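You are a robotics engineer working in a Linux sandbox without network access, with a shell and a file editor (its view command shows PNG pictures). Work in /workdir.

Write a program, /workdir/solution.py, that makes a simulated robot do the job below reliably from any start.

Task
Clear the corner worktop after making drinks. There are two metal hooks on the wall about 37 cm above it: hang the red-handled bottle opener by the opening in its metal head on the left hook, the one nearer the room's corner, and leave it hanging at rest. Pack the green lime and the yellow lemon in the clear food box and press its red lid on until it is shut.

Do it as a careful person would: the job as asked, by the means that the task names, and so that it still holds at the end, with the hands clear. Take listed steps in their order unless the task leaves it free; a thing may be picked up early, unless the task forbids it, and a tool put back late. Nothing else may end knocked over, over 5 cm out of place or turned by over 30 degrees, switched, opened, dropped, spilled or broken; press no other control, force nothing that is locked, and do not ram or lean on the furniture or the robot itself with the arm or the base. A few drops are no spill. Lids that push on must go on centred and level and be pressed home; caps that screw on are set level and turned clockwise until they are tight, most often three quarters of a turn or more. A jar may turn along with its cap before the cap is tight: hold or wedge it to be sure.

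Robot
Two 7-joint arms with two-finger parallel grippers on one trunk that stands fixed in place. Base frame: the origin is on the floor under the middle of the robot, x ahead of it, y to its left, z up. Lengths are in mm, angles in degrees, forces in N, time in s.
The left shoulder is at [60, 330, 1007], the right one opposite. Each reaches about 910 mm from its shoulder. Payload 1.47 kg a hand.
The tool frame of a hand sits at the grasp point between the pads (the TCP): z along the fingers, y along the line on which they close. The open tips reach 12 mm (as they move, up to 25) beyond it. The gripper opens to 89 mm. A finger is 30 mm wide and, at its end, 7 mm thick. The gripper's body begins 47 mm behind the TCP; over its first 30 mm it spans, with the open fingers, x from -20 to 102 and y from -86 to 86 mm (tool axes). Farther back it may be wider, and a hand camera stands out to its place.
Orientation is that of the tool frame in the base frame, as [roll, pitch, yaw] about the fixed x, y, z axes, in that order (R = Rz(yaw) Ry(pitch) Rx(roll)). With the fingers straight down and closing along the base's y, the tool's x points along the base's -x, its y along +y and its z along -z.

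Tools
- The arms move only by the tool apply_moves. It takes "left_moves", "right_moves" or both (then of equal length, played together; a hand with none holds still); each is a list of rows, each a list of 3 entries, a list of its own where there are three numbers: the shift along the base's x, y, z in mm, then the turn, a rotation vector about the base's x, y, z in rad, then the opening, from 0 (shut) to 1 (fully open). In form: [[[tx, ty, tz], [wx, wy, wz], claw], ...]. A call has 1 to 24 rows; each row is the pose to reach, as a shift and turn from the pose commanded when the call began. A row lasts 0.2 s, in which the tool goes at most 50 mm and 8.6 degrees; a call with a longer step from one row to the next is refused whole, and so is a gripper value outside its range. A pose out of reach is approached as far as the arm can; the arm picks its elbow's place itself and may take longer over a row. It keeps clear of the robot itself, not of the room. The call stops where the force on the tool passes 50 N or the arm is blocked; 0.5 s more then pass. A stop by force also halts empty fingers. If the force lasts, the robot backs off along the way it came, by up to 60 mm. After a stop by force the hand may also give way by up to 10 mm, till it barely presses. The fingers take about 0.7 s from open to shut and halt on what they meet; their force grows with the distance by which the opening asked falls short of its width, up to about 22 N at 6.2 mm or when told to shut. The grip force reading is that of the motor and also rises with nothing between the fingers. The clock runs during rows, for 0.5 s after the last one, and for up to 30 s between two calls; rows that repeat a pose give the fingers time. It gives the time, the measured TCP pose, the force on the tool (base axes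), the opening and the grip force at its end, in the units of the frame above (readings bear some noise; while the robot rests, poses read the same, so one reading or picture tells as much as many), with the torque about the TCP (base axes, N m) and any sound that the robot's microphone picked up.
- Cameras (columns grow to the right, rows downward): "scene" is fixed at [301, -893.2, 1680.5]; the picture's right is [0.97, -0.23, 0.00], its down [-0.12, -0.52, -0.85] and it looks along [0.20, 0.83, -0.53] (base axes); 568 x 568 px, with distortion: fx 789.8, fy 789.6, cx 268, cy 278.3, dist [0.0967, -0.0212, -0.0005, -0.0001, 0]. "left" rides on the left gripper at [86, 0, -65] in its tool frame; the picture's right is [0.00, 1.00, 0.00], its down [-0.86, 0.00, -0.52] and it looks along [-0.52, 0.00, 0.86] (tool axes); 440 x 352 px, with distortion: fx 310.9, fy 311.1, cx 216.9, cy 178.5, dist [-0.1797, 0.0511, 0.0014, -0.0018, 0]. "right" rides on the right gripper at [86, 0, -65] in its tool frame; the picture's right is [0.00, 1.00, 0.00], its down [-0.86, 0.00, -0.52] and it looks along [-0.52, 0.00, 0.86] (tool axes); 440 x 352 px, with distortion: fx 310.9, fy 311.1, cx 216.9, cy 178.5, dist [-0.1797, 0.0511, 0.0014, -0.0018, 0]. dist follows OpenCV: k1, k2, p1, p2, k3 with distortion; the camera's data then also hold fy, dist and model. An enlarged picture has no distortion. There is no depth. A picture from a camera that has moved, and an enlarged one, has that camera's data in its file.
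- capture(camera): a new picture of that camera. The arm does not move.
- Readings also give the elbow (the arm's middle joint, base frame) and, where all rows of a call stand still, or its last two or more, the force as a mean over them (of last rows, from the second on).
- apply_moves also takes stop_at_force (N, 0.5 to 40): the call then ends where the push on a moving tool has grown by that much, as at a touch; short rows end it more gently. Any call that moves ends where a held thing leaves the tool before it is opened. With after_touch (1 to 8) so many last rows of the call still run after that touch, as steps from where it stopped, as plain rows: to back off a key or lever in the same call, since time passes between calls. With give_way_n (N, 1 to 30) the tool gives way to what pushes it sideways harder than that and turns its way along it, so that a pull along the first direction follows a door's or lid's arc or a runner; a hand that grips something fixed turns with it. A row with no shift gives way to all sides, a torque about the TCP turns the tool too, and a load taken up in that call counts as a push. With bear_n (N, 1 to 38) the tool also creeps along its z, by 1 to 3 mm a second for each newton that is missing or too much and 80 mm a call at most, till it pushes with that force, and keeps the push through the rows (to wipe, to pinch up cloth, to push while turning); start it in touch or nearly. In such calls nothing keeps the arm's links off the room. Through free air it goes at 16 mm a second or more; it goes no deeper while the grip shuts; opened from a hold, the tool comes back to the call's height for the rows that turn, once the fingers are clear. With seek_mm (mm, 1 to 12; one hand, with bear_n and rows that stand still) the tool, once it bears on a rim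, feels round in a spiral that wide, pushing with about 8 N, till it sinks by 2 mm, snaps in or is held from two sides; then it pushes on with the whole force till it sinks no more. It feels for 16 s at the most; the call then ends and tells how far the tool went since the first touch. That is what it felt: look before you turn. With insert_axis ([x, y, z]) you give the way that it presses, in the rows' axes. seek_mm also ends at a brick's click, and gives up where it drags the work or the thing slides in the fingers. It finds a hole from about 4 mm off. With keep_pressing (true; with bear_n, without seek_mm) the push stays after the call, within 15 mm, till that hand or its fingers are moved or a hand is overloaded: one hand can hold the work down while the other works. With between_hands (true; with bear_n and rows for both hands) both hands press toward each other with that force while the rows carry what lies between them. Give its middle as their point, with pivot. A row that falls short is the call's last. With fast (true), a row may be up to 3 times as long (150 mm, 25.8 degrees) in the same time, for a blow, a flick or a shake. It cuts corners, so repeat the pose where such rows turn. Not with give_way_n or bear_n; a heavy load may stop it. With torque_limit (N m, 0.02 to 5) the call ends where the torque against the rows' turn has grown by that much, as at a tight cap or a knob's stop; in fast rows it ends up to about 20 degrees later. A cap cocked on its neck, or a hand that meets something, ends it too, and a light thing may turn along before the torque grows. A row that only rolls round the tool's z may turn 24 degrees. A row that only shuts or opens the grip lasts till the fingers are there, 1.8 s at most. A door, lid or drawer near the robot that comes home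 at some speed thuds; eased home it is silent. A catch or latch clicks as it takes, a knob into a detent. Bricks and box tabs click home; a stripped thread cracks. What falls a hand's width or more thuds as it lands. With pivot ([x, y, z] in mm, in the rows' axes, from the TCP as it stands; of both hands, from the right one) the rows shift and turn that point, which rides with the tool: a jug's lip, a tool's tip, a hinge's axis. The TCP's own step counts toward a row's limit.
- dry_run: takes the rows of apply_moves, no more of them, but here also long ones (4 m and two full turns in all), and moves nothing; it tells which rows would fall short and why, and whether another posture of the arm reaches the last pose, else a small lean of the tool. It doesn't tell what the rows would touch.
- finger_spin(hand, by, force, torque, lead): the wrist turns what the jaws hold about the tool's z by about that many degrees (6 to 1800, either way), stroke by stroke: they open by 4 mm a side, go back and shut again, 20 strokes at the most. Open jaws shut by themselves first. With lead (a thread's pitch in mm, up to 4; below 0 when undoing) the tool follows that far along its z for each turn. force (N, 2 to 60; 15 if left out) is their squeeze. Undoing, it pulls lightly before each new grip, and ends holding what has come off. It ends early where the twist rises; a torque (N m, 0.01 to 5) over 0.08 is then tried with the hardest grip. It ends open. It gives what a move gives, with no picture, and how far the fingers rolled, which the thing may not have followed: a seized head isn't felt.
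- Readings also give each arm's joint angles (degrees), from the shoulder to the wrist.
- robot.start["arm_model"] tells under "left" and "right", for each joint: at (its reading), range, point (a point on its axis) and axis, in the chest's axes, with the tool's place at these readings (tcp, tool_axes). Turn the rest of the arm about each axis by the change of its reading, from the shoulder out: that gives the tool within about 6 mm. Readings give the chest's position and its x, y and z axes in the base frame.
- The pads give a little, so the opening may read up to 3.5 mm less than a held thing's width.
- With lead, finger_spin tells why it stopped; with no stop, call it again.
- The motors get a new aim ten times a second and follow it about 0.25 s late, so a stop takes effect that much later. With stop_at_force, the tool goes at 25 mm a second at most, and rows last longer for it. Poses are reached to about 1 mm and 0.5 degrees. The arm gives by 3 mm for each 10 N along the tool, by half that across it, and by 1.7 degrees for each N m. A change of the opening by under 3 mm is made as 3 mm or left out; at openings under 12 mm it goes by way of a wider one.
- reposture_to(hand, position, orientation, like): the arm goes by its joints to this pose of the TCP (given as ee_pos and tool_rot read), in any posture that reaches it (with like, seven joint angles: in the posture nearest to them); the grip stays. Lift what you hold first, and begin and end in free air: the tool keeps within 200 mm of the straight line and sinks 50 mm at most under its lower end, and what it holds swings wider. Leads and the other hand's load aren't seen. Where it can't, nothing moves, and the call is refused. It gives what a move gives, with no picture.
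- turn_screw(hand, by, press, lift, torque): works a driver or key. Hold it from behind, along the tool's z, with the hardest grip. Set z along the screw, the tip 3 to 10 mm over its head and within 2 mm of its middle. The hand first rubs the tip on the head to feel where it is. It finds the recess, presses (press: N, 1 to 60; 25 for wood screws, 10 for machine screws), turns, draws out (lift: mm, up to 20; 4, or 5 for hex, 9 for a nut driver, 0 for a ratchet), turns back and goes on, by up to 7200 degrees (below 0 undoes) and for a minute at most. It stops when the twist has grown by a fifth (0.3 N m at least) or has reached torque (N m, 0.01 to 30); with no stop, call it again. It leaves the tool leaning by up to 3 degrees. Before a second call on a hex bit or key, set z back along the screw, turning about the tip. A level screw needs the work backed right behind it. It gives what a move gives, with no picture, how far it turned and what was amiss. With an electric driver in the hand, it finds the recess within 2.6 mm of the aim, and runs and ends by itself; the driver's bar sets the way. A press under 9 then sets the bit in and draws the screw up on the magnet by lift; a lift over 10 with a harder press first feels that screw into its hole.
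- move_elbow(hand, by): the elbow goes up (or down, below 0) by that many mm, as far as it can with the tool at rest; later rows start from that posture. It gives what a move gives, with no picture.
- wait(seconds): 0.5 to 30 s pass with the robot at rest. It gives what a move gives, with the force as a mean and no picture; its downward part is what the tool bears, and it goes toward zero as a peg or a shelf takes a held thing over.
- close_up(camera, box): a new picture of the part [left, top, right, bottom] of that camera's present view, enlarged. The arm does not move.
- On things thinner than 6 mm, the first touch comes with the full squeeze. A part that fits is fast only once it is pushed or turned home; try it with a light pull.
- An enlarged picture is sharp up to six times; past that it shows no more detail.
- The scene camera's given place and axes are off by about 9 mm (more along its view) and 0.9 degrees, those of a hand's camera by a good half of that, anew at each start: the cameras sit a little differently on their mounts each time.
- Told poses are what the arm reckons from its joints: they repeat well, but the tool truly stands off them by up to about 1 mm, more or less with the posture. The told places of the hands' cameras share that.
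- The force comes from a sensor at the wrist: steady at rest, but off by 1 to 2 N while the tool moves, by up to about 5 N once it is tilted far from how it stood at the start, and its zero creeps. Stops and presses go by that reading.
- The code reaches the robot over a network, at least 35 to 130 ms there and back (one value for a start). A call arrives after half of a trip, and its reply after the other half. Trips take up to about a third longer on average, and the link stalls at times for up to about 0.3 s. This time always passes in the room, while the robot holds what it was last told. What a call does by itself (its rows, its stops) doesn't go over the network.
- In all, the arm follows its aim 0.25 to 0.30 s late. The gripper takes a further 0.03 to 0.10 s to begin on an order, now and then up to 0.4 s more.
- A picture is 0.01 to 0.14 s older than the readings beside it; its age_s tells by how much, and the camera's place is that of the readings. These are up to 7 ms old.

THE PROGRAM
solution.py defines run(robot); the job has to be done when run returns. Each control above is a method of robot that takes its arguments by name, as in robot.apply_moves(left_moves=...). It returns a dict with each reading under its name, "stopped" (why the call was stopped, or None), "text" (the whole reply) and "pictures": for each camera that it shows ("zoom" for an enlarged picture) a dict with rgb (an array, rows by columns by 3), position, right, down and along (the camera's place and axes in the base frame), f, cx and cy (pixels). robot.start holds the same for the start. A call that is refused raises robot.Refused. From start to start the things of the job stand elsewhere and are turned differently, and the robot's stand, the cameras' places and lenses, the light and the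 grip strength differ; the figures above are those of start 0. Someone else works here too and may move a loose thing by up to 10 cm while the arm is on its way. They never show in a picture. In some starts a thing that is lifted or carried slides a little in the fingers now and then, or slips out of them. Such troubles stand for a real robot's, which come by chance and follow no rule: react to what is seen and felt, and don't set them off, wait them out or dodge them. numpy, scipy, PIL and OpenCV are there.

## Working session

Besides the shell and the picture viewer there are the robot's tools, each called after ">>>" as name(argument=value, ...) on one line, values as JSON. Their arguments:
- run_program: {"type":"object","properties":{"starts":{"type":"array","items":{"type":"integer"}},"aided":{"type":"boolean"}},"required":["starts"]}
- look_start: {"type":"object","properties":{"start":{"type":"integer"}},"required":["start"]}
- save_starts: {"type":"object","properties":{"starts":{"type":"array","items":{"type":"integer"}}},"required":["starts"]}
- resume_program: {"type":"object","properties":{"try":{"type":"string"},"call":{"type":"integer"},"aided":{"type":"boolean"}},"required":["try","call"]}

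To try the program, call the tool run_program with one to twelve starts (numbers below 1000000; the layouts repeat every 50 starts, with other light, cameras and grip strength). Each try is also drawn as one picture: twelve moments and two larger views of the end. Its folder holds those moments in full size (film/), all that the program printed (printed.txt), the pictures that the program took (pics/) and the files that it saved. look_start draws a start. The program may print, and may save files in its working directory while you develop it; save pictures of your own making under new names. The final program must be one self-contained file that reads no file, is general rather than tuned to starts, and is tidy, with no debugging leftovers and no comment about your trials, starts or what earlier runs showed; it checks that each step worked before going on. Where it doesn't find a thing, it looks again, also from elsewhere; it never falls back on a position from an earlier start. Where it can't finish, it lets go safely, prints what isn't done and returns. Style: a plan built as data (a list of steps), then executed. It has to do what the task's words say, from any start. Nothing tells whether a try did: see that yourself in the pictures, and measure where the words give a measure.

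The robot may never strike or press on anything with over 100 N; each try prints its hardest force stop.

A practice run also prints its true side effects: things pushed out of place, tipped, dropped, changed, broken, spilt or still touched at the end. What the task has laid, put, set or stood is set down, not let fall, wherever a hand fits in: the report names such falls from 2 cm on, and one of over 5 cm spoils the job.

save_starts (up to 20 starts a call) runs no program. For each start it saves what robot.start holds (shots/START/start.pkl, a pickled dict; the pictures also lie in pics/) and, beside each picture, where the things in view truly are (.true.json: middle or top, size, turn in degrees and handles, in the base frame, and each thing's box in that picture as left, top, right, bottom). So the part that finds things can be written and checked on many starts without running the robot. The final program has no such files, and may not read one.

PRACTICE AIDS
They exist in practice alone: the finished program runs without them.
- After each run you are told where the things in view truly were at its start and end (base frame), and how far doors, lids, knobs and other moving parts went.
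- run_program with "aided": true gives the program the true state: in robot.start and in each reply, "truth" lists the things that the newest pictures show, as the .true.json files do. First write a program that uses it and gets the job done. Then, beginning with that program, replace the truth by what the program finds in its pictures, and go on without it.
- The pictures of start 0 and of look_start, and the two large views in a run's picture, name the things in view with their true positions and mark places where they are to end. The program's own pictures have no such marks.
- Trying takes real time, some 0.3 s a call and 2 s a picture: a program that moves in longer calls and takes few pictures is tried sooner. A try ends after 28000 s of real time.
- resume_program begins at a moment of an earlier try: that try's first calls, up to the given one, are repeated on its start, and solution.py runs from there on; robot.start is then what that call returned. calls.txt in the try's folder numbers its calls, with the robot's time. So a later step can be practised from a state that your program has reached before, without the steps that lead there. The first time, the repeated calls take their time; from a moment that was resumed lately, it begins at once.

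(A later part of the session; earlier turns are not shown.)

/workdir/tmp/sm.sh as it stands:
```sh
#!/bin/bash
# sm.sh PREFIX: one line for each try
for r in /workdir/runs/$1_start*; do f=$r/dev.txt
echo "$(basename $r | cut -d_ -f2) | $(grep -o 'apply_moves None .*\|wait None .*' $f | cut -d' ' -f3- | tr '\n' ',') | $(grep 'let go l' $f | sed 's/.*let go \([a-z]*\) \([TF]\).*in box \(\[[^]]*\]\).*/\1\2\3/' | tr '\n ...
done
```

>>> run_program(starts=[250,255,259,260,261,263,272,276,283,298,293,279], aided=true)

```text
start 250: the program ran to its end; ended at 443 s after 246 calls; force stops 0; side effects: none; picture: runs/056_start250/film.png
truly, at the start (base frame, mm): bottle opener middle [489.0, 364.0, 812.0], turned -20.0 degrees; left corner hook top [853.0, 158.0, 1172.0], turned -90.0 degrees; lime middle [480.0, 230.0, 823.0], turned 0.0 degrees; food box middle [533.0, 42.0, 830.0], turned 36.0 degrees; lemon middle [798.0, -46.0, 828.0], turned -97.0 degrees; light switch middle [455.0, 440.0, 1236.0], turned to 6.0 degrees (shut -6.0, open 6.0)
truly, at the end (base frame, mm): bottle opener middle [851.0, 158.0, 1108.0], turned 179.0 degrees; left corner hook top [853.0, 158.0, 1172.0], turned -90.0 degrees; food box middle [535.0, 41.0, 830.0], turned 36.0 degrees; light switch middle [455.0, 440.0, 1236.0], turned to 6.0 degrees (shut -6.0, open 6.0)
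truly, parts that move: light switch turns from -6 (shut) to 6 (open) degrees: 6 at the start, 6 to 6 on the way, 6 at the end; left pan cupboard door turns from 0 (shut) to 88 (open) degrees: 0 at the start, 0 to 0 on the way, 0 at the end
END real 458s

start 255: the program ran to its end; ended at 580 s after 321 calls; force stops 0; side effects: none; picture: runs/056_start255/film.png
truly, at the start (base frame, mm): bottle opener middle [858.0, 261.0, 812.0], turned -89.0 degrees; left corner hook top [903.0, 108.0, 1172.0], turned -90.0 degrees; lime middle [496.0, 211.0, 823.0], turned -2.0 degrees; food box middle [715.0, 3.0, 830.0], turned 78.0 degrees; lemon middle [844.0, -234.0, 828.0], turned -180.0 degrees; light switch middle [505.0, 390.0, 1236.0], turned to 6.0 degrees (shut -6.0, open 6.0)
truly, at the end (base frame, mm): bottle opener middle [904.0, 109.0, 1109.0], turned 8.0 degrees; left corner hook top [903.0, 108.0, 1172.0], turned -90.0 degrees; food box middle [697.0, 6.0, 830.0], turned 78.0 degrees; light switch middle [505.0, 390.0, 1236.0], turned to 6.0 degrees (shut -6.0, open 6.0)
truly, parts that move: light switch turns from -6 (shut) to 6 (open) degrees: 6 at the start, 6 to 6 on the way, 6 at the end; left pan cupboard door turns from 0 (shut) to 88 (open) degrees: 0 at the start, 0 to 0 on the way, 0 at the end; right pan cupboard door turns from 0 (shut) to 100 (open) degrees: 0 at the start, 0 to 0 on the way, 0 at the end
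Setback: the bottle opener slipped out of the hand.
END real 610s

start 259: the program ran to its end; ended at 346 s after 181 calls; force stops 0; side effects: none; picture: runs/056_start259/film.png
truly, at the start (base frame, mm): bottle opener middle [661.0, 279.0, 812.0], turned 52.0 degrees; left corner hook top [903.0, 158.0, 1172.0], turned -90.0 degrees; lime middle [530.0, 230.0, 823.0], turned 0.0 degrees; food box middle [513.0, 46.0, 830.0], turned -136.0 degrees; lemon middle [856.0, 93.0, 828.0], turned -8.0 degrees; light switch middle [505.0, 440.0, 1236.0], turned to 6.0 degrees (shut -6.0, open 6.0)
truly, at the end (base frame, mm): bottle opener middle [893.0, 158.0, 1110.0], turned 173.0 degrees; left corner hook top [903.0, 158.0, 1172.0], turned -90.0 degrees; food box middle [509.0, 50.0, 830.0], turned -137.0 degrees; lemon middle [492.0, 31.0, 832.0], turned 93.0 degrees; light switch middle [505.0, 440.0, 1236.0], turned to 6.0 degrees (shut -6.0, open 6.0)
truly, parts that move: light switch turns from -6 (shut) to 6 (open) degrees: 6 at the start, 6 to 6 on the way, 6 at the end; left pan cupboard door turns from 0 (shut) to 88 (open) degrees: 0 at the start, 0 to 0 on the way, 0 at the end
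Setback: the two hooks are not to be seen.
END real 353s

start 260: the program ran to its end; ended at 401 s after 217 calls; force stops 0; side effects: none; picture: runs/056_start260/film.png
truly, at the start (base frame, mm): bottle opener middle [665.0, 299.0, 812.0], turned -7.0 degrees; left corner hook top [853.0, 158.0, 1172.0], turned -90.0 degrees; lime middle [421.0, 209.0, 823.0], turned 94.0 degrees; food box middle [536.0, 30.0, 830.0], turned -150.0 degrees; lemon middle [797.0, -114.0, 828.0], turned -177.0 degrees; light switch middle [455.0, 440.0, 1236.0], turned to 6.0 degrees (shut -6.0, open 6.0)
truly, at the end (base frame, mm): bottle opener middle [846.0, 158.0, 1109.0], turned 148.0 degrees; left corner hook top [853.0, 158.0, 1172.0], turned -90.0 degrees; food box middle [536.0, 28.0, 830.0], turned -150.0 degrees; light switch middle [455.0, 440.0, 1236.0], turned to 6.0 degrees (shut -6.0, open 6.0)
truly, parts that move: light switch turns from -6 (shut) to 6 (open) degrees: 6 at the start, 6 to 6 on the way, 6 at the end; left pan cupboard door turns from 0 (shut) to 88 (open) degrees: 0 at the start, 0 to 0 on the way, 0 at the end
END real 413s

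start 261: the program ran to its end; ended at 388 s after 216 calls; force stops 0; side effects: none; picture: runs/056_start261/film.png
truly, at the start (base frame, mm): bottle opener middle [717.0, 211.0, 812.0], turned -29.0 degrees; left corner hook top [853.0, 158.0, 1172.0], turned -90.0 degrees; lime middle [380.0, 194.0, 823.0], turned -179.0 degrees; food box middle [453.0, 65.0, 830.0], turned 76.0 degrees; lemon middle [807.0, 6.0, 828.0], turned -6.0 degrees; lid middle [509.0, -130.0, 813.0], turned 0.0 degrees
truly, at the end (base frame, mm): bottle opener middle [851.0, 158.0, 1108.0], turned 179.0 degrees; left corner hook top [853.0, 158.0, 1172.0], turned -90.0 degrees; food box middle [446.0, 68.0, 830.0], turned 76.0 degrees; light switch middle [455.0, 440.0, 1236.0], turned to 6.0 degrees (shut -6.0, open 6.0)
truly, parts that move: left pan cupboard door turns from 0 (shut) to 88 (open) degrees: 0 at the start, 0 to 0 on the way, 0 at the end; light switch turns from -6 (shut) to 6 (open) degrees: 6 at the start, 6 to 6 on the way, 6 at the end
END real 415s

start 263: the program ran to its end; ended at 293 s after 158 calls; force stops 0; side effects: none; picture: runs/056_start263/film.png
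truly, at the start (base frame, mm): bottle opener middle [691.0, 384.0, 812.0], turned 83.0 degrees; lime middle [385.0, 468.0, 823.0], turned -93.0 degrees; food box middle [526.0, 240.0, 830.0], turned 29.0 degrees; lemon middle [698.0, 112.0, 828.0], turned 2.0 degrees; lid middle [409.0, -30.0, 813.0], turned 0.0 degrees
truly, at the end (base frame, mm): food box middle [529.0, 235.0, 830.0], turned 28.0 degrees; light switch middle [355.0, 540.0, 1236.0], turned to 6.0 degrees (shut -6.0, open 6.0)
truly, parts that move: light switch turns from -6 (shut) to 6 (open) degrees: 6 at the start, 6 to 6 on the way, 6 at the end
END real 294s

start 272: the program ran to its end; ended at 950 s after 525 calls; force stops 0; side effects: none; picture: runs/056_start272/film.png
truly, at the start (base frame, mm): bottle opener middle [729.0, 146.0, 812.0], turned -72.0 degrees; left corner hook top [903.0, 158.0, 1172.0], turned -90.0 degrees; lime middle [611.0, 346.0, 823.0], turned -87.0 degrees; food box middle [526.0, 91.0, 830.0], turned 173.0 degrees; lemon middle [853.0, 3.0, 828.0], turned -2.0 degrees; light switch middle [505.0, 440.0, 1236.0], turned to 6.0 degrees (shut -6.0, open 6.0)
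truly, at the end (base frame, mm): bottle opener middle [900.0, 158.0, 1108.0], turned 139.0 degrees; left corner hook top [903.0, 158.0, 1172.0], turned -90.0 degrees; lime middle [557.0, 85.0, 827.0], turned -86.0 degrees; food box middle [525.0, 90.0, 830.0], turned 172.0 degrees; lemon middle [498.0, 95.0, 832.0], turned -133.0 degrees; light switch middle [505.0, 440.0, 1236.0], turned to 6.0 degrees (shut -6.0, open 6.0)
truly, parts that move: light switch turns from -6 (shut) to 6 (open) degrees: 6 at the start, 6 to 6 on the way, 6 at the end; left pan cupboard door turns from 0 (shut) to 88 (open) degrees: 0 at the start, 0 to 0 on the way, 0 at the end
Setback: the bottle opener slipped out of the hand.
Setback: the bottle opener slipped out of the hand.
Setback: the bottle opener slipped out of the hand.
Setback: the bottle opener slipped out of the hand.
Setback: the bottle opener slipped out of the hand.
Setback: the bottle opener slipped out of the hand.
Setback: the bottle opener slipped out of the hand.
Setback: the bottle opener slipped out of the hand.
Setback: the bottle opener slipped out of the hand.
Setback: the bottle opener slipped out of the hand.
Setback: the lid slipped out of the hand.
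END real 952s

start 276: the program ran to its end; ended at 356 s after 186 calls; force stops 0; side effects: none; picture: runs/056_start276/film.png
truly, at the start (base frame, mm): bottle opener middle [618.0, 158.0, 812.0], turned 130.0 degrees; left corner hook top [803.0, 208.0, 1172.0], turned -90.0 degrees; lime middle [499.0, 319.0, 823.0], turned 2.0 degrees; food box middle [372.0, 106.0, 830.0], turned -74.0 degrees; lemon middle [759.0, -159.0, 828.0], turned -175.0 degrees; light switch middle [405.0, 490.0, 1236.0], turned to 6.0 degrees (shut -6.0, open 6.0)
truly, at the end (base frame, mm): bottle opener middle [800.0, 208.0, 1109.0], turned 158.0 degrees; left corner hook top [803.0, 208.0, 1172.0], turned -90.0 degrees; food box middle [369.0, 106.0, 830.0], turned -75.0 degrees; light switch middle [405.0, 490.0, 1236.0], turned to 6.0 degrees (shut -6.0, open 6.0)
truly, parts that move: light switch turns from -6 (shut) to 6 (open) degrees: 6 at the start, 6 to 6 on the way, 6 at the end
END real 359s

start 283: the program ran to its end; ended at 334 s after 182 calls; force stops 0; side effects: none; picture: runs/056_start283/film.png
truly, at the start (base frame, mm): bottle opener middle [780.0, 359.0, 812.0], turned 65.0 degrees; left corner hook top [853.0, 158.0, 1172.0], turned -90.0 degrees; lime middle [564.0, 361.0, 823.0], turned 173.0 degrees; food box middle [556.0, 83.0, 830.0], turned -87.0 degrees; lemon middle [814.0, 92.0, 828.0], turned -2.0 degrees; light switch middle [455.0, 440.0, 1236.0], turned to 6.0 degrees (shut -6.0, open 6.0)
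truly, at the end (base frame, mm): bottle opener middle [843.0, 158.0, 1110.0], turned 165.0 degrees; left corner hook top [853.0, 158.0, 1172.0], turned -90.0 degrees; food box middle [556.0, 85.0, 830.0], turned -88.0 degrees; lemon middle [554.0, 112.0, 833.0], turned -36.0 degrees; light switch middle [455.0, 440.0, 1236.0], turned to 6.0 degrees (shut -6.0, open 6.0)
truly, parts that move: light switch turns from -6 (shut) to 6 (open) degrees: 6 at the start, 6 to 6 on the way, 6 at the end
END real 351s

start 298: the program ran to its end; ended at 437 s after 240 calls; force stops 0; side effects: none; picture: runs/056_start298/film.png
truly, at the start (base frame, mm): bottle opener middle [661.0, 371.0, 812.0], turned -178.0 degrees; lime middle [451.0, 229.0, 823.0], turned -97.0 degrees; food box middle [461.0, -19.0, 830.0], turned -178.0 degrees; lemon middle [813.0, 3.0, 828.0], turned -91.0 degrees; light switch middle [455.0, 440.0, 1236.0], turned to 6.0 degrees (shut -6.0, open 6.0); lid middle [509.0, -130.0, 813.0], turned 0.0 degrees
truly, at the end (base frame, mm): bottle opener middle [851.0, 158.0, 1108.0], turned 174.0 degrees; left corner hook top [853.0, 158.0, 1172.0], turned -90.0 degrees; food box middle [462.0, -21.0, 830.0], turned -178.0 degrees; light switch middle [455.0, 440.0, 1236.0], turned to 6.0 degrees (shut -6.0, open 6.0)
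truly, parts that move: light switch turns from -6 (shut) to 6 (open) degrees: 6 at the start, 6 to 6 on the way, 6 at the end; left pan cupboard door turns from 0 (shut) to 88 (open) degrees: 0 at the start, 0 to 0 on the way, 0 at the end
Setback: the bottle opener slipped out of the hand.
Setback: the bottle opener slipped out of the hand.
END real 449s

start 293: the program ran to its end; ended at 510 s after 274 calls; force stops 0; side effects: none; picture: runs/056_start293/film.png
truly, at the start (base frame, mm): bottle opener middle [837.0, 377.0, 812.0], turned 23.0 degrees; left corner hook top [903.0, 208.0, 1172.0], turned -90.0 degrees; lime middle [425.0, 462.0, 823.0], turned 178.0 degrees; food box middle [558.0, 285.0, 830.0], turned 90.0 degrees; lemon middle [689.0, 1.0, 828.0], turned -90.0 degrees; light switch middle [505.0, 490.0, 1236.0], turned to 6.0 degrees (shut -6.0, open 6.0); lid middle [559.0, -80.0, 813.0], turned 0.0 degrees
truly, at the end (base frame, mm): bottle opener middle [894.0, 206.0, 1110.0], turned -95.0 degrees; left corner hook top [903.0, 208.0, 1172.0], turned -90.0 degrees; food box middle [551.0, 287.0, 830.0], turned 89.0 degrees; lemon middle [547.0, 264.0, 832.0], turned -42.0 degrees; light switch middle [505.0, 490.0, 1236.0], turned to 6.0 degrees (shut -6.0, open 6.0)
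truly, parts that move: light switch turns from -6 (shut) to 6 (open) degrees: 6 at the start, 6 to 6 on the way, 6 at the end; right pan cupboard door turns from 0 (shut) to 100 (open) degrees: 0 at the start, 0 to 0 on the way, 0 at the end
Setback: the lid slipped out of the hand.
Setback: the lid slipped out of the hand.
END real 538s

start 279: the program ran to its end; ended at 335 s after 179 calls; force stops 0; side effects: none; picture: runs/056_start279/film.png
truly, at the start (base frame, mm): bottle opener middle [780.0, 119.0, 812.0], turned 88.0 degrees; left corner hook top [803.0, 208.0, 1172.0], turned -90.0 degrees; lime middle [378.0, 348.0, 823.0], turned 177.0 degrees; food box middle [433.0, 126.0, 830.0], turned 150.0 degrees; lemon middle [634.0, -95.0, 828.0], turned -4.0 degrees
truly, at the end (base frame, mm): bottle opener middle [801.0, 208.0, 1108.0], turned 157.0 degrees; left corner hook top [803.0, 208.0, 1172.0], turned -90.0 degrees; food box middle [431.0, 123.0, 830.0], turned 149.0 degrees; lemon middle [453.0, 105.0, 833.0], turned 18.0 degrees; light switch middle [405.0, 490.0, 1236.0], turned to 6.0 degrees (shut -6.0, open 6.0)
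truly, parts that move: left pan cupboard door turns from 0 (shut) to 88 (open) degrees: 0 at the start, 0 to 0 on the way, 0 at the end; light switch turns from -6 (shut) to 6 (open) degrees: 6 at the start, 6 to 6 on the way, 6 at the end
END real 343s
```

```bash
cd /workdir/tmp; ./sm.sh 056 | cut -c1-200; W=130 ./d 056_start272 | grep "grasp\|Setback\|! \|SET DOWN\|DRAG\|STEP" | head -50
```

```text
start250 | snap, | limeT[33.5 -3.2 0.3] lemonT[-3.4 146.7 -2.1] lemonT[-25.1 -3.6 13.4] lidT[0.1 -1.7 30.8]  | drag 1 set 1 near 0 ref 0 shun 0 cf 1 ns 3 bug 0
start255 | snap,pop,snap, | limeT[33.1 -2.2 -0.6] lemonT[21.8 137.7 -2.4] lemonT[-27.2 1.5 11.5] lidT[-0.1 -2.9 31.2]  | drag 4 set 1 near 1 ref 0 shun 0 cf 0 ns 0 bug 0
start259 | snap, | limeT[32.6 -1.8 -0.1] lemonT[92.8 120.6 -2. ] lemonT[-25.6 -1.1 11.1] lidT[0.2 2.6 30.8]  | drag 0 set 1 near 1 ref 0 shun 0 cf 0 ns 0 bug 0
start260 | snap, | limeT[-33.4 -3.1 -0.1] lemonT[22.9 137.6 0.2] lemonT[26.1 1.2 13.2] lidT[-0.1 -2.6 30.8]  | drag 0 set 1 near 0 ref 0 shun 0 cf 0 ns 0 bug 0
start261 | snap, | limeT[33.5 -2.5 -0.3] lemonT[15.8 -153.8 -1.5] lemonT[-25.6 -0.2 11.7] lidT[0.7 2.4 29.7]  | drag 0 set 1 near 1 ref 0 shun 0 cf 0 ns 0 bug 0
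start263 | snap, | limeT[-31.6 -3. 0.6] lemonT[23.9 0.2 12.7] lidT[-0.2 -3. 30.3]  | drag 0 set 0 near 1 ref 0 shun 0 cf 0 ns 0 bug 0
start272 | snap, | limeT[-32.8 -4.1 0.6] lemonT[9.2 -151.6 0.4] lemonT[24.4 -1.7 11. ] lidT[-0.1 2.1 32.9]  | drag 0 set 2 near 0 ref 0 shun 0 cf 0 ns 0 bug 0
start276 | snap, | limeT[31.5 -3.1 -0.2] lemonT[-56.2 -135.5 -2.2] lemonT[-24.9 -1.1 11.8] lidT[-0. 3. 31.2]  | drag 0 set 1 near 0 ref 0 shun 0 cf 0 ns 0 bug 0
start279 | snap, | limeT[31.2 -2.9 0.3] lemonT[-27.3 0.4 12.5] lidT[0.3 1.5 31.2]  | drag 2 set 0 near 0 ref 0 shun 0 cf 0 ns 0 bug 0
start283 | snap, | limeT[-31.6 -2.9 0.2] lemonT[-38.6 111.5 -1.3] lemonT[30.2 1.1 11.5] lidT[0.5 2.3 31. ]  | drag 0 set 1 near 2 ref 0 shun 0 cf 1 ns 0 bug 0
start293 | snap, | limeT[32.8 -3.5 0.2] lemonT[-22.8 -0.1 12.6] lidT[0.2 2. 30.3]  | drag 1 set 1 near 0 ref 0 shun 0 cf 0 ns 0 bug 0
start298 | snap, | limeT[33.1 -3.3 -0.1] lemonT[31.3 137.4 -2.1] lemonT[-22.7 -1.9 12. ] lidT[0.1 -2.4 31. ]  | drag 0 set 1 near 0 ref 0 shun 0 cf 0 ns 0 bug 0
  77.3 STEP hang the bottle opener (real 72s, call 48)
  77.3 grasp bottle opener ('left', [0.06, -0.2, -0.98], 'k0', 'o44') 1.0s
 100.6 ! apply_moves stopped in row 1 (left hand): the held thing left the tool; the commanded pose is now the measured one thud
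Setback: the bottle opener slipped out of the hand.
 125.5 grasp bottle opener ('left', [0.2, -0.06, -0.98], 'k0', 'o44') 0.8s
 145.9 ! apply_moves stopped in row 4 (left hand): the held thing left the tool; the commanded pose is now the measured one None
Setback: the bottle opener slipped out of the hand.
 180.6 grasp bottle opener ('left', [0.2, -0.04, -0.98], 'k0', 'o44') 0.5s
 202.9 ! apply_moves stopped in row 7 (left hand): the held thing left the tool; the commanded pose is now the measured one thud
Setback: the bottle opener slipped out of the hand.
 220.0 grasp bottle opener ('left', [0.21, -0.01, -0.98], 'k-20', 'o56') 0.4s
 237.9 ! apply_moves stopped in row 4 (left hand): the held thing left the tool; the commanded pose is now the measured one None
Setback: the bottle opener slipped out of the hand.
 261.3 grasp bottle opener ('left', [0.2, -0.07, -0.98], 'k0', 'o44') 0.4s
 283.8 ! apply_moves stopped in row 6 (left hand): the held thing left the tool; the commanded pose is now the measured one thud
Setback: the bottle opener slipped out of the hand.
 307.8 grasp bottle opener ('left', [0.44, -0.16, -0.88], 'k-40', 'o76') 0.9s
 329.2 ! apply_moves stopped in row 4 (left hand): the held thing left the tool; the commanded pose is now the measured one None
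Setback: the bottle opener slipped out of the hand.
 353.9 grasp bottle opener ('left', [0.21, -0.03, -0.98], 'k0', 'o44') 0.5s
 374.4 ! apply_moves stopped in row 4 (left hand): the held thing left the tool; the commanded pose is now the measured one None
Setback: the bottle opener slipped out of the hand.
 399.8 grasp bottle opener ('left', [0.21, -0.03, -0.98], 'k0', 'o44') 0.6s
 425.1 ! apply_moves stopped in row 4 (left hand): the held thing left the tool; the commanded pose is now the measured one thud, 
Setback: the bottle opener slipped out of the hand.
 449.3 grasp bottle opener None 1.7s
 449.3 grasp bottle opener ('left', [0.15, -0.11, -0.98], 'k0', 'o44') 2.1s
 477.5 SET DOWN bottle opener
 497.4 grasp bottle opener ('left', [0.19, 0.09, -0.98], 'k20', 'o56') 4.2s
 519.4 ! apply_moves stopped in row 5 (left hand): the held thing left the tool; the commanded pose is now the measured one None
Setback: the bottle opener slipped out of the hand.
 546.7 grasp bottle opener ('left', [0.21, 0.08, -0.97], 'k-40', 'o76') 4.2s
 570.7 ! apply_moves stopped in row 4 (left hand): the held thing left the tool; the commanded pose is now the measured one None
Setback: the bottle opener slipped out of the hand.
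 590.0 grasp bottle opener ('left', [-0.05, 0.22, -0.97], 'k40', 'o76') 5.5s
 649.5 STEP pack the lime (real 631s, call 363)
 649.5 grasp lime ('left', [0.04, 0.2, -0.98], 'k0', 'o68') 1.6s
 696.7 STEP pack the lemon (real 680s, call 388)
 696.7 grasp lemon None 0.8s
 696.7 grasp lemon ('right', [0.52, 0.41, -0.75], 'k0', 'o78') 6.5s
 742.5 SET DOWN lemon
 761.7 grasp lemon ('left', [0.0, 0.0, -1.0], 'k0', 'o78') 1.3s
 813.5 STEP put the lid on (real 812s, call 452)
 813.5 grasp lid ('right', [0.06, -0.0, -1.0], 'k0', 'o40') 0.5s
 854.9 ! apply_moves stopped in row 4 (right hand): the held thing left the tool; the commanded pose is now the measured one None
Setback: the lid slipped out of the hand.
 863.0 grasp lid ('right', [0.06, -0.0, -1.0], 'k0', 'o40') 0.3s
 904.9 STEP press the lid shut (real 911s, call 507)
 920.9 ! apply_moves None snap
 928.8 STEP put the food box back (real 936s, call 518)
```

```bash
cd /workdir/tmp; export OMP_NUM_THREADS=1; W=130 ./d 056_start259 "STEP find the left" | head -8; python lg.py 056_start259 4,5,6 3 1 0.8 False
```

```text
  44.7 STEP find the left hook (real 42s, call 25)
Setback: the two hooks are not to be seen.
  76.7 hook [921.7 158.2 1222.7] [-5. -290.9 422.7]
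  76.7 STEP hang the bottle opener (real 69s, call 46)
  76.7 grasp bottle opener ('left', [0.13, 0.16, -0.98], 'k0', 'o44') 1.8s
  85.0 #8 bottle opener seen 0.92/1.00 [660.4 278.4 809.3] moved 3 err [-0.6 -0.6 -2.7] -0°
  89.3 #9 bottle opener seen 0.93/1.00 [660. 278.3 809.1] moved 0 err [-1. -0.7 -2.9] -0°
  99.9 travel left True shunned 0 2s [42. 19. -31. 81. -5. 34. 20.]
```

View /workdir/tmp/m1.png

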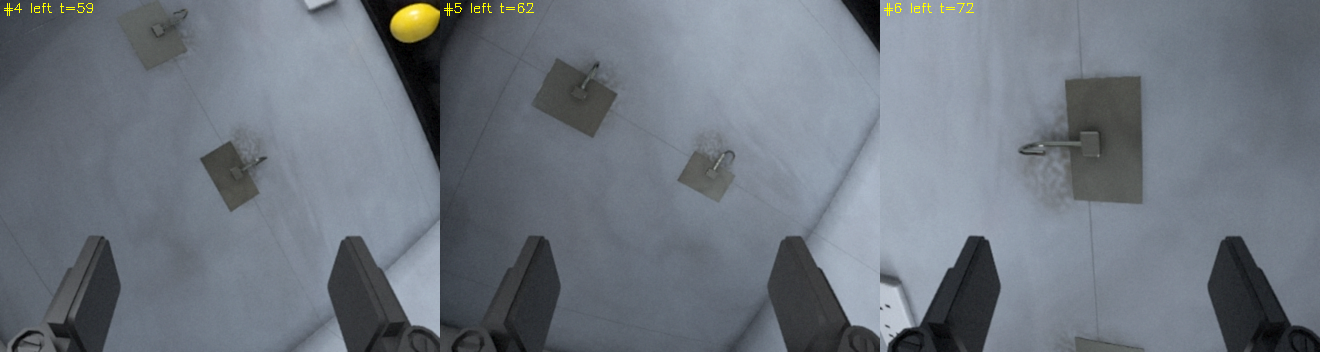

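```bash
cd /workdir/tmp; W=135 ./d 056_start255 | grep -v "seen [01]\|in hand" | head -60; echo; W=135 ./d 056_start250 | grep "NOT SEEN\|DRAG\|cannot\|STEP"
```

```text
  62.7 STEP hang the bottle opener (real 64s, call 39)
  62.7 grasp bottle opener None 0.2s
  62.7 grasp bottle opener None 0.6s
  62.7 DRAG bottle opener [-75.8 -48.5 0. ]
  86.8 grasp bottle opener None 0.4s
  86.8 grasp bottle opener None 0.2s
  86.8 DRAG bottle opener [-75.9 -48.4 0. ]
 105.6 feel left 6.9 [-2.5 0.2 6.4] [860.8 207.4 828.5] [-0.6 -0.6 0. ]
 110.9 bear 5 [794.8 163.5 828.3] [5.1 3.2 11.3]
 133.2 #11 inspect bottle opener 0.71 (array([787.1, 268.5, 809.5]), 'tilt 3', 'err [-0.9 -1.5 -2.5] -1°')
 133.2 grasp bottle opener ('left', [0.2, -0.1, -0.97], 'k40', 'o76') 2.4s
 160.2 ! reposture_to stopped (left hand): the held thing left the tool; the commanded pose is now the measured one thud
Setback: the bottle opener slipped out of the hand.
 184.2 #17 inspect bottle opener 0.79 (array([783.3, 150.8, 809.1]), 'tilt 3', 'err [-1.7 -5.2 2.1] -0°')
 184.2 grasp bottle opener ('left', [0.2, 0.1, -0.97], 'k-40', 'o76') 4.6s
 209.2 travel left True shunned 0 3s [50. 32. -36. 66. -28. 45. 55.]
 221.6 feel left 10.5 [-0.7 0.3 10.4] [873.5 98.5 1096.1] [-0.1 -2.5 0.6]
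 223.2 let go bottle opener True w 21.3->45.5 [892.6 104.8 1109.8] in box [0.1 -2.5 1. ]
 234.0 STEP pack the lime (real 239s, call 140)
 234.0 DRAG food box [-87.2 22.1 0. ]
 254.7 feel left 6.0 [-0.7 0.2 6. ] [721.9 0.4 830.8] [-0.2 0. 0.3]
 260.1 bear 5 [640. 20.8 830.9] [3.1 -2.1 7.9]
 271.7 grasp lime ('left', [0.0, 0.0, -1.0], 'k0', 'o68') 2.3s
 313.1 let go lime True w 44.1->50.0 [638.4 57. 828.8] in box [33.1 -2.2 -0.6] [-0.2 -0.3 -0.1]
 319.1 STEP pack the lemon (real 336s, call 184)
 319.1 grasp lemon None 1.3s
 319.1 grasp lemon ('right', [0.5, 0.01, -0.87], 'k0', 'o78') 0.9s
 345.4 feel left 2.1 [0.8 -0.8 1.7] [810.8 -236.3 884.4] [-0.6 0.1 -0.1]
 352.8 SET DOWN lemon
 366.1 feel left 11.6 [0.5 -0.1 11.6] [496.8 65.6 838.8] [-0.5 0.5 -0.3]
 367.4 let go lemon True w 54.2->70.0 [497.3 73. 827.6] in box [21.8 137.7 -2.4] [-0.7 0.6 -0.3]
 370.8 grasp lemon ('right', [0.0, 0.0, -1.0], 'k0', 'o78') 0.6s
 409.4 let go lemon True w 53.9->59.5 [624.6 -2.6 841.1] in box [-27.2 1.5 11.5] [-0.5 0.7 -0.7]
 417.6 STEP put the lid on (real 443s, call 235)
 417.6 grasp lid ('left', [0.06, 0.0, -1.0], 'k0', 'o40') 0.8s
 455.3 feel left 4.9 [-0.5 -0.3 4.9] [545.3 -140.5 841.7] [0. 0. 0.3]
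 467.8 travel left True shunned 0 10s [48. 27. -25. 83. 12. 73. 100.]
 479.0 feel left 6.2 [0.4 -0.2 6.2] [676.6 29.3 891.5] [-0.8 0.1 0.5]
 480.9 let go lid True w 11.9->24.1 [632.1 25.3 861.8] in box [-0.1 -2.9 31.2] [-0.3 -0.1 -0.3]
 486.1 STEP press the lid shut (real 514s, call 277)
 499.0 feel left 6.5 [-0. 0.2 6.5] [631.2 25.4 889.7] [0. 0.1 0.8]
 501.9 ! apply_moves None snap
 503.9 ! apply_moves None pop
 505.7 ! apply_moves None snap
 510.0 STEP put the food box back (real 539s, call 288)
 520.5 DRAG lid [75. -21. 0.]
 542.7 feel left 5.6 [-0.5 1.7 5.3] [632.2 23.5 892. ] [-0.5 -0.5 0.7]
 548.1 bear 5 [706.7 2.6 891.9] [-1.7 -0.2 2.2]
 559.9 STEP leave the lid shut (real 594s, call 314)
 580.2 STEP withdraw the hands (real 610s, call 321)
END real 610s

  50.2 STEP hang the bottle opener (real 53s, call 34)
 110.1 STEP pack the lime (real 111s, call 70)
 119.4 cannot follow left [-60. -20. 68. 126. 20. 63. 7.]
 165.0 STEP pack the lemon (real 159s, call 102)
 231.8 #21 lemon NOT SEEN 0.52/1.00 [443.5 160.9 828. ] moved 2 err [-0.5 -1.1 0. ] 10°
 246.2 #24 lemon NOT SEEN 0.52/1.00 [443.3 160.3 828. ] moved 3 err [-0.7 -1.7 0. ] 12°
 256.6 #26 lemon NOT SEEN 0.53/1.00 [444.7 161.7 827.9] moved 0 err [0.7 -0.3 -0.1] 3°
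 260.5 DRAG lemon [36. -18.6 0. ]
 336.3 STEP put the lid on (real 349s, call 190)
 397.6 STEP press the lid shut (real 413s, call 227)
 421.1 STEP put the food box back (real 439s, call 238)
 421.1 STEP leave the lid shut (real 439s, call 238)
 443.1 STEP withdraw the hands (real 458s, call 246)
```

```bash
cd /workdir; ls; ls src; wc -l src/*; cat tmp/build.sh
```

```text
old
pics
runs
shots
solution.py
src
start0
tmp
00_head.py
10_arm.py
20_room.py
30_plan.py
40_drive.py
50_vision.py
55_shapes.py
60_find.py
65_cell.py
70_handle.py
80_steps.py
   130 src/00_head.py
   146 src/10_arm.py
    36 src/20_room.py
   161 src/30_plan.py
   180 src/40_drive.py
   196 src/50_vision.py
   145 src/55_shapes.py
   186 src/60_find.py
   182 src/65_cell.py
   335 src/70_handle.py
   453 src/80_steps.py
  2150 total
#!/bin/bash
# build.sh [extra files]: the program, with development wrappers if named
cd /workdir; cat src/*.py "$@" > solution.py; python -c "import ast;ast.parse(open('solution.py').read())"
```

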